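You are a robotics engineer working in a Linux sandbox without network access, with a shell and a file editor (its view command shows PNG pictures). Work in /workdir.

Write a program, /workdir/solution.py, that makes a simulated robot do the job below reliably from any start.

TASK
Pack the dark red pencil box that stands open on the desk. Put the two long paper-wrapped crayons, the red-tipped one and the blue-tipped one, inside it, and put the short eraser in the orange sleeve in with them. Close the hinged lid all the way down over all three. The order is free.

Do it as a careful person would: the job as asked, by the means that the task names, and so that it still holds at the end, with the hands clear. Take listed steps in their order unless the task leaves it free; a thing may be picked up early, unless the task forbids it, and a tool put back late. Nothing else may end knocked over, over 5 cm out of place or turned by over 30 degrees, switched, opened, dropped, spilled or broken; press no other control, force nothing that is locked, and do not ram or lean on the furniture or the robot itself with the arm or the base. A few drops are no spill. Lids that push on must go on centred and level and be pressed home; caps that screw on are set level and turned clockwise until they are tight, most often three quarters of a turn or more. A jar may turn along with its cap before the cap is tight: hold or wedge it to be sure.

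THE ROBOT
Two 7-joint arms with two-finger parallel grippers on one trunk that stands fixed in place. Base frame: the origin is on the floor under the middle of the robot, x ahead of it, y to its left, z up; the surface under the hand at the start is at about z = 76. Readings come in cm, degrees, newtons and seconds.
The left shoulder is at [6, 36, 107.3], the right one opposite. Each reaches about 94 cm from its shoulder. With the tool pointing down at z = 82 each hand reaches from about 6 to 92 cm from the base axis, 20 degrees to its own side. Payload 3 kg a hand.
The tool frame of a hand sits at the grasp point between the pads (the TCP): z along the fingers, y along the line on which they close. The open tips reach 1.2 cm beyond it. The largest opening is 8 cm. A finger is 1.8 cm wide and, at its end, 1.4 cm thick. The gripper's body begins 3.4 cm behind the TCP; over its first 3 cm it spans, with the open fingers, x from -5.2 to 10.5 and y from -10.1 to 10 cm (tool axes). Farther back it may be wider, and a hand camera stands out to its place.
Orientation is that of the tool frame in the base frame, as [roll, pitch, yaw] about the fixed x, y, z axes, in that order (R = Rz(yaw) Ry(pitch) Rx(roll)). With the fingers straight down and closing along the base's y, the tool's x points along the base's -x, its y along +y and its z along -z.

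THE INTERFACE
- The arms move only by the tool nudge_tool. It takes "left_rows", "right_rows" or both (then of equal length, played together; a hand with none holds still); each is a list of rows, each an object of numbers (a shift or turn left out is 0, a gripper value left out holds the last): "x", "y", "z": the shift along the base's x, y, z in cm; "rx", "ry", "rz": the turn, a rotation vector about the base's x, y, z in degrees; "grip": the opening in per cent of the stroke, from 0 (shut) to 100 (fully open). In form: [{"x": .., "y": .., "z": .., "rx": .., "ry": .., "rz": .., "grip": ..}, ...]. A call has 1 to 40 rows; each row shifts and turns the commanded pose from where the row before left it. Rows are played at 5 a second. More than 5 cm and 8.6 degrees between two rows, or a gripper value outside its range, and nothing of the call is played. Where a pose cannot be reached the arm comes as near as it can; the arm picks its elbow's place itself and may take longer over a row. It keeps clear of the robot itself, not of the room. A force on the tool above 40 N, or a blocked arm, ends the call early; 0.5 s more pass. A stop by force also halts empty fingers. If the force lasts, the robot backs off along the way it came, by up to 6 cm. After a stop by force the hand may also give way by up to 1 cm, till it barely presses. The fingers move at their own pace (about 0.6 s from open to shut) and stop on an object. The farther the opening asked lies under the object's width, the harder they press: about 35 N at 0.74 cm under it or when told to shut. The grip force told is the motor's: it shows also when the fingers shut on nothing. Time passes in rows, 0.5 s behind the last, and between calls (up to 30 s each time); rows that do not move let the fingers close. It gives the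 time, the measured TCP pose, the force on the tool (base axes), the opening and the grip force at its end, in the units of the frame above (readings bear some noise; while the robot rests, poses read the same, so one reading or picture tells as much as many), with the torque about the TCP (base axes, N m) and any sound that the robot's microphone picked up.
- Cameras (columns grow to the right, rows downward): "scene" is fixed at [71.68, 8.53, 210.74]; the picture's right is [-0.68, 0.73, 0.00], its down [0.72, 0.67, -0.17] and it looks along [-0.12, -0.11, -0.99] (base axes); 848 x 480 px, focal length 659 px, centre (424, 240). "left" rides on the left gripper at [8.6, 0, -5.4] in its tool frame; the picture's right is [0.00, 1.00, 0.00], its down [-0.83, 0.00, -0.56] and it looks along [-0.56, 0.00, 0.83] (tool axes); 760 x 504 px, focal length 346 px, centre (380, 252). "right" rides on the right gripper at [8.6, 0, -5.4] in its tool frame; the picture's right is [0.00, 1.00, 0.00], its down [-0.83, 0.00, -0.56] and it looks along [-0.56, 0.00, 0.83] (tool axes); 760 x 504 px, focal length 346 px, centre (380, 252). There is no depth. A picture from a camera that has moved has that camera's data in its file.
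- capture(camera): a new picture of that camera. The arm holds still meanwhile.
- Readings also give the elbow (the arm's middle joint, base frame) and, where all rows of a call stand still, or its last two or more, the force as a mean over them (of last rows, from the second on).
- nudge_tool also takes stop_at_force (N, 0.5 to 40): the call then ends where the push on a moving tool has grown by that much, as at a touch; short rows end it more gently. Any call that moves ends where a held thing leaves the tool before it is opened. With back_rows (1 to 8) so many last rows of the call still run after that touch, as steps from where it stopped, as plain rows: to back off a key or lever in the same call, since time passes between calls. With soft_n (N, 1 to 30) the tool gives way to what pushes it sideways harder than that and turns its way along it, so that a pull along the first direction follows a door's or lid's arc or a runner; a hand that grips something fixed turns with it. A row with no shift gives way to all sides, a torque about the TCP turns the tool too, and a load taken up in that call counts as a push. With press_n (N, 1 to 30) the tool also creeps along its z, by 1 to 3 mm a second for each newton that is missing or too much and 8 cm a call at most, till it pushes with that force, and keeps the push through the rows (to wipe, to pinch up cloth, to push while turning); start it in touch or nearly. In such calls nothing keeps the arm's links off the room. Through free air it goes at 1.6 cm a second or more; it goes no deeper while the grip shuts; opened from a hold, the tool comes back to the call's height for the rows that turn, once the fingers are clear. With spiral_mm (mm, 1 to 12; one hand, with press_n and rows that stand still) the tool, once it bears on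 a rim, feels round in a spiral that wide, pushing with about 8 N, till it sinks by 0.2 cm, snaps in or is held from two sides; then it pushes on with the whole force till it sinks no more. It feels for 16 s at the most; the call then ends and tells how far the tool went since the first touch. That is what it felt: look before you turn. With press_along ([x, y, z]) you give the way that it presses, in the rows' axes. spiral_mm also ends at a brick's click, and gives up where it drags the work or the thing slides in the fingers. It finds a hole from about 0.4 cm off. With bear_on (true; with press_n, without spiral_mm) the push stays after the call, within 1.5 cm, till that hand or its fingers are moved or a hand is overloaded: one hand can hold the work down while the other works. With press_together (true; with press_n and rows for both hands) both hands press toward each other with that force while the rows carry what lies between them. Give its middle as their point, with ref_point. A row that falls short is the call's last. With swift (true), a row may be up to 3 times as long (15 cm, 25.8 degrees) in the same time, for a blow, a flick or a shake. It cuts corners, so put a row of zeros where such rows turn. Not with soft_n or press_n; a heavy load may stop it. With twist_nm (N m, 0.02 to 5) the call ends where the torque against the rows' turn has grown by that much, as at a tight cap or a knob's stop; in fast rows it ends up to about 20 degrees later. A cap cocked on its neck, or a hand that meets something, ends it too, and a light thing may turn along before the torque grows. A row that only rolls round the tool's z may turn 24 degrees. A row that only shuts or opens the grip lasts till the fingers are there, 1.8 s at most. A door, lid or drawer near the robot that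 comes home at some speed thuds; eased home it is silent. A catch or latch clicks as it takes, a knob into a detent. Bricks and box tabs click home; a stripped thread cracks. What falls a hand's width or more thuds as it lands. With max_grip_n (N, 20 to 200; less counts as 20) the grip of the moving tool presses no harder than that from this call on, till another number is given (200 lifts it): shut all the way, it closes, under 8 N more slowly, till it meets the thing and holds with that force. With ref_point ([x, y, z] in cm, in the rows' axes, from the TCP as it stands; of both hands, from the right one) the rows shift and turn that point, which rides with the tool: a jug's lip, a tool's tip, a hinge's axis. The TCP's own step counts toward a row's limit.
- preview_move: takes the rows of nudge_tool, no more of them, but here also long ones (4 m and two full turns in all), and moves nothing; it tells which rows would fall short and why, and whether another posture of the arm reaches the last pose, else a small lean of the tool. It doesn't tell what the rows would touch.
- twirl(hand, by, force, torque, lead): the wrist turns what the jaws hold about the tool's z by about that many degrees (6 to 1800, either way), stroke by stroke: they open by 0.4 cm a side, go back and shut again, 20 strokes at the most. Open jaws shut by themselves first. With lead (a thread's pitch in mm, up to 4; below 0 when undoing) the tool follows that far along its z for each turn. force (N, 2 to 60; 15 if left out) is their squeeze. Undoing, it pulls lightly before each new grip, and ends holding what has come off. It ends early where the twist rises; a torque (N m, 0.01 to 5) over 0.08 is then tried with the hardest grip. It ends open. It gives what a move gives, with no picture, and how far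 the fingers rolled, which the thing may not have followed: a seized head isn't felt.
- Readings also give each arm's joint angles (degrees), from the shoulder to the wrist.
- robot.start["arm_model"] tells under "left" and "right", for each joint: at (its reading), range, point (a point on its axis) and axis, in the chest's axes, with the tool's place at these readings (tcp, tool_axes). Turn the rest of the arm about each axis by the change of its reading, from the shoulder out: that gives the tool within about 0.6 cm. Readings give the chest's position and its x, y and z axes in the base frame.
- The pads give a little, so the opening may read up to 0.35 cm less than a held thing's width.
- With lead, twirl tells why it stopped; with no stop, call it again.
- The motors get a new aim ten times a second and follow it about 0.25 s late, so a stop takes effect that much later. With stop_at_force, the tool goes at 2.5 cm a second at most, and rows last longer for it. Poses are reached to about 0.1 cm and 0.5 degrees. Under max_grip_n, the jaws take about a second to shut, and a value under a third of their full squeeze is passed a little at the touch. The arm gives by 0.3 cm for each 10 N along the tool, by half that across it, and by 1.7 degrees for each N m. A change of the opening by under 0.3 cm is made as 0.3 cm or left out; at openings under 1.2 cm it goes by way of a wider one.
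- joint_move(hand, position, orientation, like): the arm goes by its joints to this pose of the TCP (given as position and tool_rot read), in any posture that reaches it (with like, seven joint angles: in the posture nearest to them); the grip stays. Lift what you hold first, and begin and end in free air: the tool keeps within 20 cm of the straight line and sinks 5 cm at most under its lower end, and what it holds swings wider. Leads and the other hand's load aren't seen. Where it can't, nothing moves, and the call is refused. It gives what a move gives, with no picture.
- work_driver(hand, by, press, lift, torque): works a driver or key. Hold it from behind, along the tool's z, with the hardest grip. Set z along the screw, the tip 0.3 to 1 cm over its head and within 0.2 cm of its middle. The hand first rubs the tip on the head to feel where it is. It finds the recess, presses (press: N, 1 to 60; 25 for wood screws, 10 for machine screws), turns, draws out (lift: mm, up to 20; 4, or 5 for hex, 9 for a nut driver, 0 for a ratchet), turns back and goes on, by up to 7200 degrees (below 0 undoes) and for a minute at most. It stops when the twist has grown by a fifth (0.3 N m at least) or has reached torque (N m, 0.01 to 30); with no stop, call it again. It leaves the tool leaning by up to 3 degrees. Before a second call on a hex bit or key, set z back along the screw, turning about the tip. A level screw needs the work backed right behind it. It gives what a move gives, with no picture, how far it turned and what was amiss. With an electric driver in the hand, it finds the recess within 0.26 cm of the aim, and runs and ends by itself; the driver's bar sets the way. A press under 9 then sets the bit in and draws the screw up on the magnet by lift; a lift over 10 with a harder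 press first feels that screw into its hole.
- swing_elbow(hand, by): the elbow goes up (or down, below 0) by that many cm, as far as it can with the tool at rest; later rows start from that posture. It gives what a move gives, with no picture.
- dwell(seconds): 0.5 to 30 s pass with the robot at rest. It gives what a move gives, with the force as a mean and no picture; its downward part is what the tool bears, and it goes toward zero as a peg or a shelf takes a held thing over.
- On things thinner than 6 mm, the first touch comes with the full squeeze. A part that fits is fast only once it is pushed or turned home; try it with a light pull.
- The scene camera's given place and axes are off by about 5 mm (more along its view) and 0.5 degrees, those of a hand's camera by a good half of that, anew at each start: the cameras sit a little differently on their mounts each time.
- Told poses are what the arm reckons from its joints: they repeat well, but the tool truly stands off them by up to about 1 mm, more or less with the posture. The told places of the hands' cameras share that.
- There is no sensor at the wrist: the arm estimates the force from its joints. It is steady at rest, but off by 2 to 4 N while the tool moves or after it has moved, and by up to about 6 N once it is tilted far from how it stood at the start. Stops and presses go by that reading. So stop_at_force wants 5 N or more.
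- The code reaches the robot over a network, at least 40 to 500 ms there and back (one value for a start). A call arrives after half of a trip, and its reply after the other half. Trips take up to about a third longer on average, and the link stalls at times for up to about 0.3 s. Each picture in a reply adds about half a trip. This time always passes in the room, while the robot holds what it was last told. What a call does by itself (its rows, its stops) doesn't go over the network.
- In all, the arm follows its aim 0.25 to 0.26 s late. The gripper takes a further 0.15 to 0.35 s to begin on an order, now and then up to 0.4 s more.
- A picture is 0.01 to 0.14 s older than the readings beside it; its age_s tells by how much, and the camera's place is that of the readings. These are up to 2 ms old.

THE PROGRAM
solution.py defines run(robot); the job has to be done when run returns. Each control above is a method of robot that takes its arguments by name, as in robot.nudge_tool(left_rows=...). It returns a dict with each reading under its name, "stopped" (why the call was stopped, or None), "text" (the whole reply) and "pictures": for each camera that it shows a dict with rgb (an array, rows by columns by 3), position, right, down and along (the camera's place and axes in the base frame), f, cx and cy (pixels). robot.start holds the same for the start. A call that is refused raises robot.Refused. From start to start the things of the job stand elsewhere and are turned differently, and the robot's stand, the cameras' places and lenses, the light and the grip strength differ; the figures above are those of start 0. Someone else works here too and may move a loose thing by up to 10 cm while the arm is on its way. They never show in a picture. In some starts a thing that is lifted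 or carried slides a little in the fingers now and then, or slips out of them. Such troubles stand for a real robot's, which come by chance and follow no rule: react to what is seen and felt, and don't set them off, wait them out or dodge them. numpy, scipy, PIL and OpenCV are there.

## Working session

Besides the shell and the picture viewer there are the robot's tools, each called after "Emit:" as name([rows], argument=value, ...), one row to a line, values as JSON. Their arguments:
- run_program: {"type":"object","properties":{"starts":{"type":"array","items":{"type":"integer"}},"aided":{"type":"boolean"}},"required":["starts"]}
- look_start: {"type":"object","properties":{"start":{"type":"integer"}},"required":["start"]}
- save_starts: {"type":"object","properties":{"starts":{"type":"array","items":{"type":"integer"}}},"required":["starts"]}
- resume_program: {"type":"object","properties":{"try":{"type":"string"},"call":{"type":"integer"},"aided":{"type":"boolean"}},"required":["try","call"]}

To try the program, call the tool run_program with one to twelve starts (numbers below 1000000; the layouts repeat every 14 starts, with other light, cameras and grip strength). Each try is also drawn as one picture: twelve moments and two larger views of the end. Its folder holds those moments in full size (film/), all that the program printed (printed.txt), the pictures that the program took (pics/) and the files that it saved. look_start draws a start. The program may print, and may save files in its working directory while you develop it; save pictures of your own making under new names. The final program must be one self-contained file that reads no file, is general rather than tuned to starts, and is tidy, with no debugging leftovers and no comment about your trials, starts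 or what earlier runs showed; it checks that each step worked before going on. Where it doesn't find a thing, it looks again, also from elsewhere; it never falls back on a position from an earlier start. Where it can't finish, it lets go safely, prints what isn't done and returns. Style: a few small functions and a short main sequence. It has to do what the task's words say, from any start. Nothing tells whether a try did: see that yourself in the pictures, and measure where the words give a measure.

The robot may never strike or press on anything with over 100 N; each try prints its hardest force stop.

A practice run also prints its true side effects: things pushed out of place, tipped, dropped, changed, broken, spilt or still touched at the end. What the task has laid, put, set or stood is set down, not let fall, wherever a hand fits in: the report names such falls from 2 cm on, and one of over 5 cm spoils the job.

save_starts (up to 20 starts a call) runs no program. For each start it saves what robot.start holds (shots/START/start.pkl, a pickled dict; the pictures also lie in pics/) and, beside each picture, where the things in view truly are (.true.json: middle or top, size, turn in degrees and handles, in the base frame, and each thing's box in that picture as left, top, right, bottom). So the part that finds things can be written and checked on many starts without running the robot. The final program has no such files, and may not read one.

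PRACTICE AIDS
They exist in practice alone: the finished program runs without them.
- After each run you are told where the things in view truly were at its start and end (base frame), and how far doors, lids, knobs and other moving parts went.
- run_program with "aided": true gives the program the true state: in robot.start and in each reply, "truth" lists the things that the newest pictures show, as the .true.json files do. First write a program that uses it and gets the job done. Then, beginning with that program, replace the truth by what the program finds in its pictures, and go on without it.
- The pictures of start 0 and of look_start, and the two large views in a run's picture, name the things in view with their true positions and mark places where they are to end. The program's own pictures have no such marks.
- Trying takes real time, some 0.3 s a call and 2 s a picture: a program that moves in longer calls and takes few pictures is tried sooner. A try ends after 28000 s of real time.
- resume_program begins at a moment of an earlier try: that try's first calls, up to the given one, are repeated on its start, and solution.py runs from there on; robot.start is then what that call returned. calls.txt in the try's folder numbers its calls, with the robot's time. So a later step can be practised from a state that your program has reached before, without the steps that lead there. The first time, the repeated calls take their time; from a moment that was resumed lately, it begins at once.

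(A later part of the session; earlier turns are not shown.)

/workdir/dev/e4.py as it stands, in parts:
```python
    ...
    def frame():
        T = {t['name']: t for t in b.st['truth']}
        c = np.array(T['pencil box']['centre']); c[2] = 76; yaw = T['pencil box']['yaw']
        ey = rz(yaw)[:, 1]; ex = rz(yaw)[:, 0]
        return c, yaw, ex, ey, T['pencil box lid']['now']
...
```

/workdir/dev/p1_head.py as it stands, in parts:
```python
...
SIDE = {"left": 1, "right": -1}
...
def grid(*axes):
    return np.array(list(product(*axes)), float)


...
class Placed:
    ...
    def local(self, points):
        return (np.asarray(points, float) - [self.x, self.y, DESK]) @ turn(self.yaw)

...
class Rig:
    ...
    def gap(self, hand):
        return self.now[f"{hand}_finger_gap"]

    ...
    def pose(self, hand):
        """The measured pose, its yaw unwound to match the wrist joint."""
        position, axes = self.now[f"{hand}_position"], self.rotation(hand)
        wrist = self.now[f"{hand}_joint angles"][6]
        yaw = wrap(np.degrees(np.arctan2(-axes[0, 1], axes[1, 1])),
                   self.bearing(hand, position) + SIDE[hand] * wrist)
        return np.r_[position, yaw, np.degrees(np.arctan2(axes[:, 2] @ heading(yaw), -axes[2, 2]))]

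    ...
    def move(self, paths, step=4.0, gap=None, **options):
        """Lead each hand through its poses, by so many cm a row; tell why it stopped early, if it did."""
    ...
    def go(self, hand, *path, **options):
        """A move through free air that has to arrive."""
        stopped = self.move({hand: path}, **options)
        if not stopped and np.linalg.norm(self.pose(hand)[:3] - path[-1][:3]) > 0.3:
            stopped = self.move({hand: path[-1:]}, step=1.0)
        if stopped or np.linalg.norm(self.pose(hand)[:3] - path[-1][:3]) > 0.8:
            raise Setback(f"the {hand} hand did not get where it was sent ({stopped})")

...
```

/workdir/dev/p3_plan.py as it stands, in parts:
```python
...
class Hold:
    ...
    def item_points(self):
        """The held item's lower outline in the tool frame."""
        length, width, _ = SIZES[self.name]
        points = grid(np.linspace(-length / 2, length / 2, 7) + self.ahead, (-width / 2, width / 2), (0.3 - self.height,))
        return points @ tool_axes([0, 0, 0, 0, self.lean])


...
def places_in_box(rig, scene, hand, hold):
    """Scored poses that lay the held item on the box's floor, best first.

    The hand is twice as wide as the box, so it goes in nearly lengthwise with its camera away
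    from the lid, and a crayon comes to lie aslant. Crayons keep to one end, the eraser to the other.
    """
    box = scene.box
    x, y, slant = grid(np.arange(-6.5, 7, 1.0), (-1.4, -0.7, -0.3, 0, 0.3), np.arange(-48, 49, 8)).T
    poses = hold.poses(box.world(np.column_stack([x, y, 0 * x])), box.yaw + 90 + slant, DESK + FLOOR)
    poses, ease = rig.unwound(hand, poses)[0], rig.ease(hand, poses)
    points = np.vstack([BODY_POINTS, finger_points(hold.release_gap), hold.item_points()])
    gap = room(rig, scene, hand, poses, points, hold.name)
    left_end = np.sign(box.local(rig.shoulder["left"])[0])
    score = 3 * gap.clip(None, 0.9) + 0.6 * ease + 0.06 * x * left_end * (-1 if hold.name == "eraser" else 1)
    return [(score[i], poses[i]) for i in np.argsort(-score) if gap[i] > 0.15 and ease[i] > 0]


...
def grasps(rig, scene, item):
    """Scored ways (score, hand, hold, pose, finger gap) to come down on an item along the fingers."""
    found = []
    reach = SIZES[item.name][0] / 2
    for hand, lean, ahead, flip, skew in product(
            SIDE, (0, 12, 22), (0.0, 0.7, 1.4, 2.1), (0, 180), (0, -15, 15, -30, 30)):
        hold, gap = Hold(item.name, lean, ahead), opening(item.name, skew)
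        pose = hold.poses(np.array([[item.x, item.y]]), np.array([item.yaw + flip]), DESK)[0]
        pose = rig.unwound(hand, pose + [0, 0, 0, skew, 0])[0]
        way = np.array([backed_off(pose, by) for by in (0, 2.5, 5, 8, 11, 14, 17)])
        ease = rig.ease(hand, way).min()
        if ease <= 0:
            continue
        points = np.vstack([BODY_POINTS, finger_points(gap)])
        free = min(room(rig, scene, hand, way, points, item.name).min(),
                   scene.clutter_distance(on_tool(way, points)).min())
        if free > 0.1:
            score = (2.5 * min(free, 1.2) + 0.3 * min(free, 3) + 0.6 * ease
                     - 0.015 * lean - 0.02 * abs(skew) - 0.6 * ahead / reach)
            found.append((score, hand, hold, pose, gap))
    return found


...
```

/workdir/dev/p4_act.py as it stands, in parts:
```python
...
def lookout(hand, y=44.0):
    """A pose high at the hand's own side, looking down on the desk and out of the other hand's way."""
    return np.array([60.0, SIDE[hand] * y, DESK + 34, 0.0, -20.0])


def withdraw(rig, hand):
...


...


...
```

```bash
    """Take a hand up, and then back to its lookout."""
    pose = rig.pose(hand)
    if pose[2] < TRAVEL - 1:
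        rig.move({hand: [hover_over(pose) if pose[4] > 0 else at_height(pose, TRAVEL)]}, step=2.5)
    if np.abs(rig.pose(hand) - lookout(hand)).max() > 2:
        rig.move({hand: [lookout(hand)]}, gap=8)


def clear_way_for(rig, hand):
    withdraw(rig, "left" if hand == "right" else "right")


def survey(rig, scene):
    """Look over the whole desk from four places."""
    pictures = []
    for y in (18.0, 44.0):
        rig.move({hand: [lookout(hand, y)] for hand in SIDE}, gap=8)
        pictures += [look(rig, hand) for hand in SIDE]
    scene.survey(pictures)


def pick(rig, scene, name, hand):
    """Take an item up from the desk, following it if it is moved meanwhile."""
    for _ in range(5):
        aimed_at = scene.items[name]
        hand, hold, pose, gap, places = choose_grasp(rig, scene, aimed_at, hand)
        clear_way_for(rig, hand)
        rig.go(hand, hover_over(pose), gap=gap)
        for by in (12, 4):
            rig.go(hand, backed_off(pose, by), step=2.5)
            item = scene.refind(look(rig, hand), name)
            if item is None or item.shift_from(aimed_at) > 1.5:
                break
            pose = pose + [item.x - aimed_at.x, item.y - aimed_at.y, 0, wrap(item.yaw - aimed_at.yaw), 0]
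            aimed_at = item
        else:
            break
        rig.go(hand, hover_over(pose), step=2.5)
        if item is None:
            raise Setback(f"the {name} is not where it was")
    else:
        raise Setback(f"the {name} does not lie still")
    if rig.feel(hand, pose + 0.5 * UP, step=0.5) or not rig.feel(hand, pose - 0.8 * UP, step=0.12):
        raise Setback(f"the fingers did not come down on the desk beside the {name}")
    rig.move({hand: [rig.pose(hand) + 0.15 * UP]})
    rig.grip(hand, 0)
    check_held(rig, hand, name)
    return hand, hold, places


def check_held(rig, hand, name):
    if not -0.55 < rig.gap(hand) - SIZES[name][1] < 0.3:
        raise Setback(f"the {name} is not between the fingers")


def choose_place(rig, scene, hand, hold, places):
    for _, pose in places(rig, scene, hand, hold)[:15]:
        if rig.reaches(hand, [at_height(pose, DESK + 10), pose]):
            return pose
    return None


def put(rig, scene, hand, hold, places):
    """Carry the held item to its place, checking box and hold on the way, and set it down."""
    target = choose_place(rig, scene, hand, hold, places)
    for pose in carrying_path(rig, scene, hand, hold, target):
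        rig.go(hand, pose, step=3)
    scene.refind_box(look(rig, hand))
    target = choose_place(rig, scene, hand, hold, places)
    rig.go(hand, at_height(target, rig.pose(hand)[2]), step=2)
    rig.go(hand, target + 5 * UP, step=2)
    scene.refind_box(look(rig, hand))
    check_held(rig, hand, hold.name)
    rig.feel(hand, target + 0.5 * UP, step=0.5)
    rig.feel(hand, target, step=0.12)
    rig.grip(hand, hold.release_gap)
    rig.go(hand, at_height(target, DESK + 8), step=1.5)
    rig.go(hand, at_height(target, DESK + 15), step=2.5, gap=8)
    scene.refind(look(rig, hand), hold.name)
    rig.go(hand, at_height(target, TRAVEL))


def half_shut(rig, scene):
    """Push the lid over while the other hand holds the box down, which else would slide away."""
    holder, pose, pusher, poses = choose_hold_and_stroke(rig, scene.box)
    for hand in SIDE:
        withdraw(rig, hand)
    ends = {holder: at_height(pose, TRAVEL), pusher: at_height(poses[0], TRAVEL)}
    rig.move({hand: [np.r_[lookout(hand)[:3], end[3:]]] for hand, end in ends.items()})
    rig.go(holder, ends[holder])
    scene.refind_box(look(rig, holder))
    rig.go(holder, pose + 1.5 * UP, step=2.5, gap=0)
    if not rig.feel(holder, pose - 0.7 * UP):
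        raise Setback("the fingers did not find the rim")
    rig.press(holder, 8, bear_on=True)
    rig.go(pusher, ends[pusher], gap=0)
    rig.go(pusher, poses[0], step=2)
    rig.move({pusher: poses[1:]}, step=0.6, stop_at_force=15)
    rig.move({pusher: [at_height(rig.pose(pusher), TRAVEL)]}, step=2.5)
    withdraw(rig, pusher)
    rig.move({holder: [at_height(rig.pose(holder), TRAVEL)]}, step=2, gap=8)
    scene.refind_box(look(rig, holder))


def press_shut(rig, scene):
    """Ease the half-shut lid down and press it until the catch takes."""
    hand, poses = choose_last_stroke(rig, scene.box)
    clear_way_for(rig, hand)
    rig.go(hand, at_height(poses[0], TRAVEL), gap=8)
    scene.refind_box(look(rig, hand))
    rig.go(hand, poses[0], step=2, gap=0)
    rig.move({hand: poses[1:]}, step=0.5, stop_at_force=12)
    rig.go(hand, rig.pose(hand) + 4 * UP, step=1.5, gap=8)
    scene.refind_box(look(rig, hand))
    pose = lid_stroke(scene.box, 0, poses[0][3], 0, [0], [9.5])[0]
    rig.go(hand, pose + 2 * UP, step=1, gap=0)
    rig.feel(hand, pose - 0.5 * UP)
    for force in (8, 15, 22, 30):
        if "click" in rig.press(hand, force).get("heard", ""):
            break
    rig.move({hand: [at_height(rig.pose(hand), DESK + 15)]}, step=2, gap=8)
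    scene.refind_box(look(rig, hand))


def run(robot):
    rig, scene = Rig(robot), Scene()
    survey(rig, scene)
    hand = None
    for name in SIZES:
        hand, hold, places = pick(rig, scene, name, hand)
        put(rig, scene, hand, hold, places)
    half_shut(rig, scene)
    press_shut(rig, scene)
    for hand in SIDE:
        withdraw(rig, hand)
EOF
cat > dev/p2_truth.py <<'EOF'
def look(rig, hand):
    reply = rig.call("capture", camera=hand)
    return dict(reply["pictures"][hand], truth=reply.get("truth"), gap=rig.gap(hand), pose=rig.pose(hand), cam=hand, rot=rig.rotation(hand))


class Scene:
    def __init__(self):
        self.box, self.items = None, {}
    def things(self, pictures):
        seen = {}
        for p in pictures:
            for t in p["truth"]:
                seen[t["name"], tuple(t["centre"])] = t
        return list(seen.values())
    def survey(self, pictures):
        T = self.things(pictures)
        self.refind_box({"truth": T})
        cr = [t for t in T if t["name"] == "crayon"]
        for n, t in zip(("red crayon", "blue crayon", "eraser"), cr + [t for t in T if t["name"] == "eraser"]):
            self.items[n] = Item(*t["centre"][:2], t["yaw"], n)
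        self.lever = [np.array(t["handles"][0]) for t in T if t["name"] == "hole press lever"]
    def refind_box(self, p):
        b = [t for t in p["truth"] if t["name"] == "pencil box"]
        l = [t for t in p["truth"] if t["name"] == "pencil box lid"]
        if b: self.box = Box(*b[0]["centre"][:2], b[0]["yaw"], l[0]["now"] if l else self.box.lid)
    def refind(self, p, name):
        others = [i for i in self.items.values() if i.name != name]
        c = [Item(*t["centre"][:2], t["yaw"], name) for t in p["truth"] if t["name"] in name]
        c = [i for i in c if all(np.hypot(i.x - o.x, i.y - o.y) > 1 for o in others)]
        if not c: return None
        old = self.items[name]
        inside = [i for i in c if self.box.holds(i)]
        self.items[name] = min(inside or c, key=lambda i: i.shift_from(old))
        return self.items[name]
    def clutter_distance(self, pts):
        d = np.full(pts.shape[:-1], 9.0)
        for h in self.lever:
            for k in np.linspace(-2.5, 8, 8):
                d = np.minimum(d, np.linalg.norm(pts - (h + [k, 0, -0.55 * k]), axis=-1) - 1.5)
        return d
    def is_bare(self, x, y):
        return x > 54


EOF
cat > dev/p9_log.py <<'EOF'


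# ---- development wrapper
import pickle as _pickle, time as _time, traceback as _tb
_LOG = open("log.txt", "w")
_PICS = []
def _log(*a):
    _LOG.write(" ".join(map(str, a)) + "\n"); _LOG.flush()
def _truth(reply):
    out = []
    for t in reply.get("truth") or []:
        if t["name"] in ("crayon", "eraser", "pencil box"): out.append(f"{t['name'][:3]}{t['centre']}{t['yaw']:.0f}/{t.get('tilt')}".replace(" ", ""))
        if t["name"] == "pencil box lid": out.append(f"lid{t['now']}")
    return " ".join(out)
_call = Rig.call
def _logged(self, control, **kw):
    reply = _call(self, control, **kw)
    hands = [h for h in SIDE if f"{h}_rows" in kw] or ([kw["camera"]] if kw.get("camera") in SIDE else [])
    opts = {k: v for k, v in kw.items() if "rows" not in k}
    _log(f"{reply.get('time')}", control[:7], *[f"{h[0]} {np.round(self.pose(h), 2).tolist()} F{self.now[h + '_contact_force']} g{self.gap(h)} q7={self.now[h + '_joint angles'][6]}" for h in hands], opts, (reply["stopped"] or "")[:90], reply.get("heard", ""), _truth(reply) if control == "capture" or "stop_at_force" in kw or "press_n" in kw else "")
    return reply
Rig.call = _logged
_reaches = Rig.reaches
def _reaches_logged(self, hand, path):
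    ok = _reaches(self, hand, path)
    if not ok: _log("   preview refuses", hand, np.round(path[-1], 1).tolist(), self.robot.preview_move(**{f"{hand}_rows": self.rows(hand, stepped([self.pose(hand), *path], 30, 45))})["text"][:200])
    return ok
Rig.reaches = _reaches_logged
_look = look
def look(rig, hand):
    p = _look(rig, hand)
    raw = rig.now["pictures"][hand]
    _PICS.append(dict(raw, cam=hand, truth=rig.now.get("truth"), gap=rig.gap(hand), pose=rig.pose(hand), rot=rig.rotation(hand), time=rig.now["time"], step=_STEP[-1] if _STEP else ""))
    return p
_STEP = []
def _wrap(name):
    f = globals()[name]
    def g(*a, **k):
        _STEP.append(name); t = _time.process_time()
        if not name.startswith("choose"): _log("==", name, [x for x in a if isinstance(x, (str, Hold))])
        try:
            r = f(*a, **k)
        except Exception as e:
            _log("!!", name, repr(e)); raise
        finally:
            _STEP.pop()
        if name.startswith("choose"):
            show = lambda v: np.round(v if v.ndim == 1 else v[0], 1).tolist() if isinstance(v, np.ndarray) else getattr(v, "__name__", v)
            _log("  ", name, [show(v) for v in (r if isinstance(r, tuple) else (r,))], f"{_time.process_time() - t:.1f}s")
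        return r
    globals()[name] = g
for _n in ("survey", "pick", "put", "half_shut", "press_shut", "choose_grasp", "choose_place", "choose_hold_and_stroke", "choose_last_stroke"):
    _wrap(_n)
_run = run
def run(robot):
    try:
        _run(robot)
    except Exception:
        _log(_tb.format_exc()); print("CRASH", _tb.format_exc()[-300:])
    finally:
        _pickle.dump(_PICS, open("shots.pkl", "wb"))
EOF
cat dev/p1_head.py dev/p2_truth.py dev/p3_plan.py dev/p4_act.py dev/p9_log.py > solution.py
cat > dev/t_plan.py <<'EOF'
import sys,pickle,json,time
sys.path.insert(0,'/workdir')
src=''.join(open(f'/workdir/dev/{n}.py').read() for n in ('p1_head','p2_truth','p3_plan','p4_act'))
exec(src)
class Fake:
    def __init__(s,st): s.start=st
    def preview_move(s,**k): return {'text':'ok'}
np.set_printoptions(precision=1,suppress=True)
for i in range(14):
    st=pickle.load(open(f'/workdir/shots/{i}/start.pkl','rb'))
    rig=Rig(Fake(st)); sc=Scene()
    sc.survey([{'truth':json.load(open(f'/workdir/shots/{i}/pics/000_scene.true.json'))['things']}])
    print('START',i,sc.box)
    for n in SIZES:
        t=time.time()
        hand,hold,pose,gap,places=choose_grasp(rig,sc,sc.items[n])
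        pts=np.vstack([BODY_POINTS,finger_points(gap)])
        way=np.array([backed_off(pose,b) for b in range(0,18,2)])
        tg=places(rig,sc,hand,hold)[0][1]
        pp=np.vstack([BODY_POINTS,finger_points(hold.release_gap),hold.item_points()])
        mid=tg[:3]+hold.ahead*heading(tg[3])
        print('  ',n[:4],hand,hold.lean,hold.ahead,'skew %.0f'%wrap(2*(pose[3]-sc.items[n].yaw)),'free %.1f %.1f'%(room(rig,sc,hand,way,pts,n).min(),sc.clutter_distance(on_tool(way,pts)).min()),places.__name__[7:],sc.box.local(mid)[:2],'%.0f'%wrap(tg[3]-sc.box.yaw-90),'gap %.2f ease %.1f'%(room(rig,sc,hand,tg[None],pp,n)[0],rig.ease(hand,tg)),'%.1fs'%(time.time()-t))
        sc.items[n]=Item(mid[0],mid[1],tg[3],n)
    t=time.time()
    h,pose,p,poses=choose_hold_and_stroke(rig,sc.box)
    a,ra=arm_spheres(rig,h,pose[None]); b,rb=arm_spheres(rig,p,poses)
    print('   hold',h,sc.box.local(pose[:3]),pose[3:],'push',sc.box.local(poses[0][:3]),poses[0][3:],'apart %.1f'%(cdist(a,b)-ra[:,None]-rb).min(),'%.1fs'%(time.time()-t))
EOF
python3 dev/t_plan.py
```

```text
START 0 Box(x=61.6, y=-5.4, yaw=166.0, lid=100.0)
   red  left 12 1.4 skew 0 free 4.2 9.0 in_box [4.5 0. ] 40 gap 0.90 ease 1.0 1.3s
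   blue left 12 1.4 skew 0 free 15.0 9.0 in_box [-4.5 -0. ] -40 gap 0.90 ease 0.9 1.0s
   eras right 12 0.7 skew 0 free 8.6 9.0 in_box [-4.5 -0. ] -40 gap 0.70 ease 0.7 0.9s
   hold left [ 6.8 -5.4  4.5] [-59.  20.] push [-7.2 12.  11.7] [106.  20.] apart 9.4 1.1s
START 1 Box(x=50.0, y=-1.0, yaw=7.0, lid=100.0)
   red  left 12 1.4 skew 0 free 3.8 9.0 in_box [-4.5 -0. ] -40 gap 0.90 ease 0.6 1.0s
   blue right 12 1.4 skew 0 free 1.8 9.0 in_box [4.5 0. ] 40 gap 0.90 ease 1.0 1.4s
   eras right 12 0.7 skew -0 free 5.5 9.0 in_box [4.5 0. ] 40 gap 0.70 ease 1.0 1.4s
   hold right [ 6.8 -5.4  4.5] [142.  20.] push [-7.2 12.  11.7] [-53.  20.] apart 8.6 1.2s
START 2 Box(x=69.6, y=-8.8, yaw=83.0, lid=100.0)
   red  left 12 0.0 skew -0 free 2.7 9.0 in_box [ 5.5 -0. ] 40 gap 0.80 ease 0.5 1.3s
   blue right 22 0.7 skew 0 free 18.3 9.0 in_box [-4.5 -0. ] -40 gap 1.00 ease 1.0 1.0s
   eras right 22 2.1 skew 0 free 1.5 9.0 in_box [ 0.5 -0.3] -0 gap 0.80 ease 0.1 0.7s
   hold right [-6.8 -5.4  4.5] [128.  20.] push [ 7.2 12.  11.7] [-37.  20.] apart 9.2 1.1s
START 3 Box(x=54.3, y=1.2, yaw=165.0, lid=100.0)
   red  left 12 1.4 skew 0 free 8.4 9.0 in_box [ 4.5 -0. ] 40 gap 0.90 ease 1.0 0.8s
   blue left 12 1.4 skew 0 free 12.3 9.0 in_box [-4.5  0. ] -40 gap 0.90 ease 1.0 0.7s
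   eras right 22 1.4 skew 0 free 1.3 9.0 in_box [-4.5  0.3] -40 gap 0.48 ease 1.0 0.6s
   hold left [ 6.8 -5.4  4.5] [-60.  20.] push [-7.2 12.  11.7] [105.  20.] apart 9.4 1.1s
START 4 Box(x=60.4, y=0.4, yaw=-105.0, lid=100.0)
   red  left 12 1.4 skew 0 free 20.8 9.0 in_box [-4.5 -0. ] -40 gap 0.90 ease 1.0 1.0s
   blue left 12 1.4 skew 30 free 1.8 9.0 in_box [4.5 0. ] 40 gap 0.90 ease 1.0 1.3s
   eras right 12 0.7 skew 0 free 19.6 3.1 in_box [4.5 0. ] 40 gap 0.70 ease 1.0 0.7s
   hold left [-6.8 -5.4  4.5] [-60.  20.] push [ 7.2 12.  11.7] [135.  20.] apart 9.4 1.1s
START 5 Box(x=57.2, y=-3.1, yaw=-40.0, lid=100.0)
   red  left 12 1.4 skew 0 free 8.6 9.0 in_box [-4.5  0. ] -40 gap 0.90 ease 1.0 0.8s
   blue left 12 1.4 skew 0 free 5.0 9.0 in_box [ 0.5 -0. ] -32 gap 0.67 ease 1.0 1.3s
   eras right 0 0.7 skew 0 free 6.5 9.0 in_box [ 5.5 -0.3] -24 gap 0.87 ease 1.0 1.3s
   hold right [ 6.8 -5.4  4.5] [95. 20.] push [-7.2 12.  11.7] [-100.   20.] apart 9.4 1.1s
START 6 Box(x=60.5, y=1.0, yaw=-150.0, lid=100.0)
   red  left 12 1.4 skew 0 free 8.3 9.0 in_box [ 4.5 -0. ] 40 gap 0.90 ease 1.0 0.7s
   blue left 12 1.4 skew 0 free 9.0 9.0 in_box [-4.5  0. ] -40 gap 0.90 ease 1.0 1.3s
   eras right 12 0.7 skew 0 free 6.6 9.0 in_box [ 4.5 -0. ] 40 gap 0.70 ease 1.0 1.2s
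   hold left [-6.8 -5.4  4.5] [-105.   20.] push [ 7.2 12.  11.7] [90. 20.] apart 9.4 1.1s
START 7 Box(x=60.8, y=-4.3, yaw=-8.0, lid=100.0)
   red  left 12 1.4 skew 0 free 3.1 9.0 in_box [-4.5 -0. ] -40 gap 0.90 ease 1.0 0.7s
   blue left 12 1.4 skew 0 free 12.2 9.0 in_box [0.5 0. ] -32 gap 0.67 ease 1.0 0.7s
   eras right 0 0.7 skew 0 free 21.2 9.0 in_box [ 5.5 -0.3] -24 gap 0.87 ease 1.0 0.9s
   hold right [ 6.8 -5.4  4.5] [127.  20.] push [-7.2 12.  11.7] [-68.  20.] apart 9.4 1.1s
START 8 Box(x=59.6, y=6.8, yaw=179.0, lid=100.0)
   red  left 12 1.4 skew -0 free 6.7 9.0 in_box [ 4.5 -0. ] 40 gap 0.90 ease 1.0 0.7s
   blue left 12 1.4 skew -0 free 9.4 9.0 in_box [-4.5 -0. ] -40 gap 0.90 ease 1.0 1.2s
   eras right 12 0.7 skew 0 free 22.7 3.5 in_box [-4.5  0. ] -40 gap 0.70 ease 0.5 0.7s
   hold left [-6.8 -5.4  4.5] [-136.   20.] push [ 7.2 12.  11.7] [59. 20.] apart 8.3 1.1s
START 9 Box(x=61.4, y=-15.4, yaw=168.0, lid=100.0)
   red  left 12 1.4 skew 0 free 2.9 9.0 in_box [4.5 0. ] 40 gap 0.90 ease 1.0 1.3s
   blue left 12 1.4 skew 0 free 18.2 9.0 in_box [-0.5 -0. ] 32 gap 0.67 ease 1.0 1.3s
   eras right 0 0.7 skew 0 free 3.6 8.9 in_box [-5.5 -0.3] 24 gap 0.87 ease 0.8 0.8s
   hold left [ 6.8 -5.4  4.5] [-57.  20.] push [-7.2 12.  11.7] [108.  20.] apart 9.4 1.1s
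START 10 Box(x=51.3, y=13.7, yaw=107.0, lid=100.0)
   red  left 12 1.4 skew 0 free 4.6 9.0 in_box [ 4.5 -0. ] 40 gap 0.90 ease 1.0 0.7s
   blue left 12 1.4 skew 0 free 1.3 9.0 in_box [-4.5  0. ] -40 gap 0.90 ease 1.0 1.1s
   eras right 12 0.7 skew -0 free 7.8 9.0 in_box [-4.5  0. ] -40 gap 0.70 ease 1.0 1.2s
   hold left [ 6.8 -5.4  4.5] [-118.   20.] push [-7.2 12.  11.7] [47. 20.] apart 9.4 1.2s
START 11 Box(x=59.9, y=-3.6, yaw=11.0, lid=100.0)
   red  left 12 1.4 skew -0 free 8.3 9.0 in_box [-4.5  0. ] -40 gap 0.90 ease 0.6 0.7s
   blue right 12 1.4 skew 0 free 9.3 9.0 in_box [4.5 0. ] 40 gap 0.90 ease 1.0 1.2s
   eras right 22 0.0 skew 0 free 21.5 4.1 in_box [4.5 0. ] 40 gap 0.70 ease 1.0 0.8s
   hold right [-6.8 -5.4  4.5] [56. 20.] push [ 7.2 12.  11.7] [-109.   20.] apart 9.4 1.1s
START 12 Box(x=62.4, y=-19.2, yaw=-88.0, lid=100.0)
   red  left 12 1.4 skew 0 free 10.8 9.0 in_box [-4.5 -0. ] -40 gap 0.90 ease 1.0 1.2s
   blue right 12 1.4 skew 0 free 13.4 9.0 in_box [4.5 0. ] 40 gap 0.90 ease 1.0 1.2s
   eras right 22 0.0 skew 0 free 11.0 3.6 in_box [4.5 0. ] 40 gap 0.70 ease 1.0 0.6s
   hold left [-6.8 -5.4  4.5] [-43.  20.] push [ 7.4 12.  11.6] [122.  20.] apart 9.6 1.1s
START 13 Box(x=52.5, y=-4.3, yaw=-130.0, lid=100.0)
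   red  left 12 1.4 skew 0 free 6.4 9.0 in_box [-4.5  0. ] -40 gap 0.90 ease 1.0 0.8s
   blue left 12 1.4 skew 0 free 24.8 9.0 in_box [4.5 0. ] 40 gap 0.90 ease 1.0 0.7s
   eras right 12 0.7 skew -30 free 9.4 2.4 in_box [ 4.5 -0. ] 40 gap 0.70 ease 1.0 0.7s
   hold left [-6.8 -5.4  4.5] [-85.  20.] push [ 7.2 12.  11.7] [110.  20.] apart 9.4 1.1s
```

```bash
cd /workdir; python3 - <<'EOF'
import re
s=open('dev/p3_plan.py').read()
s=s.replace('''"""The held item's lower outline in the tool frame."""''','''"""Points over the held item's underside, in the tool frame."""''')
s=s.replace('''        points = grid(np.linspace(-length / 2, length / 2, 7) + self.ahead, (-width / 2, width / 2), (0.3 - self.height,))''','''        points = grid(np.linspace(-length / 2, length / 2, 11) + self.ahead,
                      np.linspace(-width / 2, width / 2, 4), (0.3 - self.height,))''')
s=s.replace('''from the lid, and a crayon comes to lie aslant. Crayons keep to one end, the eraser to the other.''','''from the lid, and a crayon comes to lie aslant.''')
s=s.replace('''    left_end = np.sign(box.local(rig.shoulder["left"])[0])
    score = 3 * gap.clip(None, 0.9) + 0.6 * ease + 0.06 * x * left_end * (-1 if hold.name == "eraser" else 1)
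''','''    score = 3 * gap.clip(None, 0.9) + 0.1 * gap.clip(None, 1.5) + 0.6 * ease + 0.03 * np.abs(x)
''')
s=s.replace('''                     - 0.015 * lean - 0.02 * abs(skew) - 0.6 * ahead / reach)''','''                     - 0.015 * lean - 0.02 * abs(skew) - 0.6 * ahead / reach + 0.01 * SIDE[hand] * item.y)''')
open('dev/p3_plan.py','w').write(s)
s=open('dev/p4_act.py').read()
s=s.replace('''def withdraw(rig, hand):
    """Take a hand up, and then back to its lookout."""''','''def withdraw(rig, hand, y=44.0):
    """Take a hand up, and then back to its lookout."""''')
s=s.replace('''    if np.abs(rig.pose(hand) - lookout(hand)).max() > 2:
        rig.move({hand: [lookout(hand)]}, gap=8)''','''    if np.abs(rig.pose(hand) - lookout(hand, y)).max() > 2:
        rig.move({hand: [lookout(hand, y)]}, gap=8)''')
s=s.replace('''def clear_way_for(rig, hand):
    withdraw(rig, "left" if hand == "right" else "right")''','''def clear_way_for(rig, hand, *things):
    """Take the other hand well away from the things that this one is going to."""
    other = "left" if hand == "right" else "right"
    withdraw(rig, other, max(44, *(SIDE[other] * thing.y + 32 for thing in things)))''')
s=s.replace("        clear_way_for(rig, hand)\n        rig.go(hand, hover","        clear_way_for(rig, hand, aimed_at, scene.box)\n        rig.go(hand, hover")
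s=s.replace("    clear_way_for(rig, hand)\n","    clear_way_for(rig, hand, scene.box)\n")
open('dev/p4_act.py','w').write(s)
EOF
cat dev/p1_head.py dev/p2_truth.py dev/p3_plan.py dev/p4_act.py dev/p9_log.py > solution.py
python3 dev/t_plan.py | grep eras
```

```text
   eras right 0 1.4 skew 0 free 8.5 9.0 in_box [ 0.5 -0.7] 24 gap 0.40 ease 0.1 0.9s
   eras right 0 1.4 skew -0 free 4.6 9.0 in_box [-0.5 -0.7] -16 gap 0.60 ease 1.0 1.3s
   eras right 22 1.4 skew 30 free 1.1 9.0 in_box [-0.5 -0.7] -8 gap 0.54 ease 0.5 0.7s
   eras right 22 1.4 skew 0 free 1.3 9.0 in_box [-0.5 -0.7] -16 gap 0.44 ease 0.1 0.6s
   eras right 0 1.4 skew -30 free 16.8 2.8 in_box [ 0.5 -0.7] 16 gap 0.60 ease 1.0 0.7s
   eras right 0 0.0 skew 0 free 6.6 9.0 in_box [ 0.5 -0.3] 0 gap 0.67 ease 1.0 1.4s
   eras right 0 1.4 skew 0 free 5.2 9.0 in_box [ 0.5 -0.7] 16 gap 0.60 ease 1.0 1.3s
   eras right 0 1.4 skew 0 free 21.9 9.0 in_box [ 0.5 -0.7] 16 gap 0.60 ease 1.0 0.9s
   eras right 22 1.4 skew 0 free 24.2 6.0 in_box [ 1.5 -0. ] 40 gap 0.23 ease 1.0 0.7s
   eras right 0 1.4 skew 0 free 7.8 7.0 in_box [ 0.5 -0.7] 24 gap 0.35 ease 0.6 0.8s
   eras right 0 1.4 skew 0 free 7.1 9.0 in_box [ 0.5 -0.7] 16 gap 0.60 ease 1.0 1.3s
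   eras right 12 1.4 skew 0 free 22.1 3.0 in_box [-0.5 -0.7] -8 gap 0.54 ease 1.0 0.8s
   eras right 12 1.4 skew 0 free 11.1 2.9 in_box [-0.5 -0.7] -8 gap 0.54 ease 1.0 0.7s
   eras right 0 1.4 skew -30 free 7.2 2.3 in_box [ 0.5 -0.7] 16 gap 0.60 ease 1.0 0.8s
```

Emit:
run_program(starts=[0], aided=true)

```text
start 0: the program ran to its end; ended at 227 s after 124 calls; force stops 0; side effects: none; picture: runs/007_start0/film.png
truly, at the start (base frame, cm): crayon middle [54.8, 11.3, 76.4], turned -139.0 degrees; pencil box middle [61.6, -5.4, 77.7], turned 166.0 degrees; crayon middle [61.9, 25.7, 76.4], turned 172.0 degrees; eraser middle [55.5, -32.8, 76.6], turned -11.0 degrees; pencil box lid middle [59.8, -13.0, 84.7], turned to 100.0 degrees (shut 0.0, open 100.0); hole press lever middle [81.6, -41.0, 89.5], turned to -0.0 degrees (shut 0.0, open 30.0); chipboard scrap middle [78.2, -32.9, 76.1], turned -20.0 degrees
truly, at the end (base frame, cm): pencil box middle [61.7, -5.5, 77.7], turned 167.0 degrees; pencil box lid middle [61.7, -5.5, 80.6], turned to -0.0 degrees (shut 0.0, open 100.0); hole press lever middle [81.6, -41.0, 89.5], turned to -0.0 degrees (shut 0.0, open 30.0); hole press pin middle [86.5, -41.0, 83.0], slid to -0.0 (shut 0.0, open 2.2); embosser crank middle [79.3, -69.0, 87.2], turned to 0.0 degrees (shut 0.0, open 720.0); chipboard scrap middle [78.2, -32.9, 76.1], turned -20.0 degrees; hole press middle [85.3, -41.0, 81.0], turned -90.0 degrees; ink pad middle [84.0, 33.0, 76.8], turned -90.0 degrees
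truly, parts that move: pencil box lid turns from 0 (shut) to 100 (open) degrees: 100 at the start, -0 to 100 on the way, -0 at the end; hole press lever turns from 0 (shut) to 30 (open) degrees: -0 at the start, -0 to -0 on the way, -0 at the end; hole press pin slides from 0 (shut) to 22 (open) mm: -0 at the start, -0 to -0 on the way, -0 at the end; embosser crank turns from 0 (shut) to 720 (open) degrees: 0 at the start, 0 to 0 on the way, 0 at the end; embosser bed slides from 0 (shut) to 120 (open) mm: 0 at the start, 0 to 0 on the way, 0 at the end; middle desk drawer slides from 0 (shut) to 320 (open) mm: 0 at the start, 0 to 0 on the way, 0 at the end; left desk drawer slides from 0 (shut) to 320 (open) mm: 0 at the start, 0 to 0 on the way, 0 at the end; embosser roller turns from 0 (shut) to 360 (open) degrees: -0 at the start, -0 to -0 on the way, -0 at the end
```

```bash
cd /workdir; grep -v "^[0-9.]* nudge.* {}   *$" runs/007_start0/log.txt | sed -e 's/stopped in row [0-9]* ([a-z ]*): the force on the tool changed.\{0,30\}/TOUCH /' -e "s/'stop_at_force'/saf/; s/'press_along': \[0, 0, -1\]//; s/{'camera': '[a-z]*'}//; s/ q7=[-0-9.]*//" | cut -c1-210 | sed -n '6,32p;62,200p' | head -75
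```

```text
== pick ['red crayon']
   choose_grasp ['left', Hold(name='red crayon', lean=12, ahead=1.4), [55.9, 12.2, 77.5, -139.0, 12.0], np.float64(2.6), 'places_in_box'] 1.3s
None capture l [57.78, 13.87, 89.14, -138.8, 12.0] F[1.3, 2.5, -0.8] g2.63    cra[54.8,11.3,76.4]-139/0 pen[61.6,-5.4,77.7]166/0 cra[61.9,25.7,76.4]172/0 era[55.5,-32.8,76.6]-11/0 lid100.0
None capture l [56.5, 12.77, 81.43, -138.8, 12.0] F[0.7, 0.1, 0.5] g2.63    cra[63.0,12.3,76.4]-139/26 pen[61.6,-5.4,77.7]166/0 cra[61.9,25.7,76.4]172/0 era[55.5,-32.8,76.6]-11/0 lid100.0
   choose_grasp ['left', Hold(name='red crayon', lean=12, ahead=1.4), [64.1, 13.2, 77.5, -139.0, 12.0], np.float64(2.6), 'places_in_box'] 1.2s
None capture l [65.96, 14.84, 89.18, -138.9, 11.9] F[-0.2, 2.5, 1.6] g2.63    cra[63.0,12.3,76.4]-139/26 pen[61.6,-5.4,77.7]166/0 cra[61.9,25.7,76.4]172/0 era[55.5,-32.8,76.6]-11/0 lid100.0
None capture l [64.63, 13.73, 81.36, -139.0, 12.0] F[-0.2, -0.1, 0.3] g2.63    cra[63.0,12.3,76.4]-139/26 pen[61.6,-5.4,77.7]166/0 cra[61.9,25.7,76.4]172/0 era[55.5,-32.8,76.6]-11/0 lid100.0
32.8 nudge_t l [64.09, 13.23, 77.95, -139.0, 12.0] F[1.7, 2.6, 0.7] g2.63 {saf: 6}   cra[63.0,12.3,76.4]-139/26 pen[61.6,-5.4,77.7]166/0 cra[61.9,25.7,76.4]172/0 era[55.5,-32.8,76.6]-11/0 lid100.0
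35.3 nudge_t l [64.06, 13.25, 77.41, -139.0, 12.0] F[-0.2, 1.0, 1.5] g2.63 {saf: 6} TOUCH c  cra[63.0,12.3,76.4]-139/26 pen[61.6,-5.4,77.7]166/0 cra[61.9,25.7,76.4]172/0 era[55.5,-32.8,76.6]-11/0 lid100.0
39.1 nudge_t l [64.05, 13.22, 77.56, -139.0, 12.0] F[0.4, 1.9, -0.2] g0.64 {'max_grip_n': 25}   
== put ['left', Hold(name='red crayon', lean=12, ahead=1.4)]
   choose_place [[56.6, -3.1, 77.8, -64.0, 12.0]] 0.1s
None capture l [56.64, -3.05, 86.09, -64.14, 11.9] F[-0.3, 2.3, 0.0] g0.64    cra[57.3,-4.4,84.9]-65/30 pen[61.6,-5.4,77.7]166/0 cra[61.9,25.7,76.4]172/0 era[55.5,-32.8,76.6]-11/0 lid100.0
   choose_place [[56.6, -3.1, 77.8, -64.0, 12.0]] 0.1s
None capture l [56.61, -3.07, 82.79, -63.94, 12.0] F[0.8, 0.4, 1.6] g0.64    cra[57.3,-4.4,81.6]-64/31 pen[61.6,-5.4,77.7]166/0 cra[61.9,25.7,76.4]172/0 era[55.5,-32.8,76.6]-11/0 lid100.0
51.6 nudge_t l [56.54, -3.08, 78.27, -63.94, 11.9] F[1.4, 1.4, -0.6] g0.64 {saf: 6}   cra[57.2,-4.3,77.1]-64/30 pen[61.6,-5.4,77.7]166/0 cra[61.9,25.7,76.4]172/0 era[55.5,-32.8,76.6]-11/0 lid100.0
53.8 nudge_t l [56.7, -3.04, 77.83, -63.94, 12.1] F[-2.0, -0.6, 2.1] g0.64 {saf: 6} TOUCH c  cra[57.4,-4.3,76.7]-64/31 pen[61.6,-5.4,77.7]166/0 cra[61.9,25.7,76.4]172/0 era[55.5,-32.8,76.6]-11/0 lid100.0
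55.9 nudge_t l [56.69, -3.04, 77.83, -63.94, 12.1] F[-1.9, -0.6, 2.1] g1.74 {'max_grip_n': 25}   
None capture l [56.59, -3.04, 91.0, -64.44, 12.0] F[0.6, 2.0, 1.4] g8.0    cra[57.2,-4.4,76.7]-64/14 pen[61.6,-5.4,77.7]166/0 cra[61.9,25.7,76.4]172/0 era[55.5,-32.8,76.6]-11/0 lid100.0
== pick ['blue crayon', 'left']
   choose_grasp ['left', Hold(name='blue crayon', lean=12, ahead=1.4), [63.3, 25.5, 77.5, -188.0, 12.0], np.float64(2.6), 'places_in_box'] 1.0s
None capture l [65.76, 25.14, 89.22, -188.1, 12.1] F[0.9, -0.3, 1.1] g2.6    cra[57.2,-4.4,76.7]-64/14 pen[61.6,-5.4,77.7]166/0 cra[61.9,25.7,76.4]172/0 era[55.5,-32.8,76.6]-11/0 lid100.0
None capture l [64.08, 25.35, 81.42, -188.0, 12.1] F[-1.8, -1.2, 0.4] g2.6    cra[57.2,-4.4,76.7]-64/14 pen[61.6,-5.4,77.7]166/0 cra[61.9,25.7,76.4]172/0 era[55.5,-32.8,76.6]-11/0 lid100.0
75.3 nudge_t l [63.36, 25.56, 77.95, -188.0, 12.1] F[2.1, 0.4, -0.4] g2.6 {saf: 6}   cra[57.2,-4.4,76.7]-64/14 pen[61.6,-5.4,77.7]166/0 cra[61.9,25.7,76.4]172/0 era[55.5,-32.8,76.6]-11/0 lid100.0
77.6 nudge_t l [63.38, 25.51, 77.41, -188.0, 12.1] F[0.1, -1.0, 0.9] g2.6 {saf: 6} TOUCH c  cra[57.2,-4.4,76.7]-64/14 pen[61.6,-5.4,77.7]166/0 cra[61.9,25.7,76.4]172/0 era[55.5,-32.8,76.6]-11/0 lid100.0
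81.2 nudge_t l [63.36, 25.5, 77.55, -188.0, 12.1] F[0.9, 0.1, 0.0] g0.68 {'max_grip_n': 25}   
== put ['left', Hold(name='blue crayon', lean=12, ahead=1.4)]
175.7 nudge_t l [56.31, 1.51, 80.86, -59.0, 20.0] F[0.6, 1.8, 1.7] g0.0 {saf: 6} TOUCH   cra[57.3,-4.4,76.7]-64/15 pen[61.7,-5.4,77.7]166/0 cra[66.0,-6.5,76.7]-144/7 era[61.3,-4.5,76.9]-96/0 lid100.0
178.2 nudge_t l [56.33, 1.49, 80.8, -59.1, 20.0] F[-0.7, 2.7, 7.4] g0.0 {'press_n': 8, , 'bear_on': True}   cra[57.3,-4.4,76.7]-64/15 pen[61.7,-5.4,77.7]166/0 cra[66.0,-6.6,76.7]-144/7 era[61.3,-4.5,76.9]-96/0 
187.8 nudge_t r [68.0, -9.69, 89.14, 106.17, 19.9] F[-1.5, -2.5, 0.4] g0.0 {saf: 15}   cra[57.4,-4.5,76.7]-64/15 pen[61.7,-5.5,77.7]166/0 cra[66.1,-6.6,76.7]-144/7 era[61.3,-4.5,76.9]-96/0 lid52.5
None capture l [56.34, 1.5, 97.54, -59.03, 20.1] F[2.0, -0.6, -2.7] g8.0    cra[57.3,-4.5,76.7]-64/15 pen[61.7,-5.5,77.7]167/0 cra[66.1,-6.6,76.7]-144/7 era[61.3,-4.5,76.9]-96/0 lid52.4
== press_shut []
   choose_last_stroke ['left', [60.9, -9.0, 90.2, -103.0, 0.0]] 0.1s
None capture l [60.87, -8.89, 98.09, -103.1, -0.2] F[1.4, 2.9, 2.4] g8.0    cra[57.3,-4.5,76.7]-64/15 pen[61.7,-5.5,77.7]167/0 cra[66.1,-6.6,76.7]-144/7 era[61.3,-4.5,76.9]-96/0 lid52.4
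207.8 nudge_t l [62.41, -2.47, 83.33, -103.0, 0.2] F[0.1, 0.9, 0.5] g0.0 {saf: 12}   cra[57.3,-4.5,76.7]-64/15 pen[61.7,-5.5,77.7]167/0 cra[66.1,-6.6,76.7]-144/7 era[61.3,-4.5,76.9]-96/0 lid6.0
None capture l [62.38, -2.46, 87.26, -103.0, 0.1] F[2.2, 1.1, 1.9] g8.0    cra[57.3,-4.5,76.7]-64/15 pen[61.7,-5.5,77.7]167/0 cra[66.1,-6.6,76.7]-144/7 era[61.3,-4.5,76.9]-96/0 lid6.0
216.0 nudge_t l [62.65, -1.66, 82.69, -103.0, 0.1] F[1.1, -0.5, 1.7] g0.0 {saf: 6} TOUCH   cra[57.4,-4.5,76.7]-64/15 pen[61.7,-5.5,77.7]167/0 cra[66.1,-6.6,76.7]-144/7 era[61.3,-4.5,76.9]-96/0 lid2.2
218.5 nudge_t l [62.67, -1.63, 82.29, -103.0, 0.1] F[-0.4, 1.1, 8.3] g0.0 {'press_n': 8, }  click cra[57.4,-4.5,76.7]-64/15 pen[61.7,-5.5,77.7]167/0 cra[66.1,-6.6,76.7]-144/7 era[61.3,-4.6,76.9]-96/0 lid-0.0
None capture l [62.61, -1.63, 90.59, -103.0, 0.2] F[1.5, -0.4, 0.2] g8.0    cra[57.3,-4.5,76.7]-64/15 pen[61.7,-5.5,77.7]167/0 cra[66.1,-6.6,76.7]-144/7 era[61.3,-4.6,76.9]-96/0 lid-0.0
```

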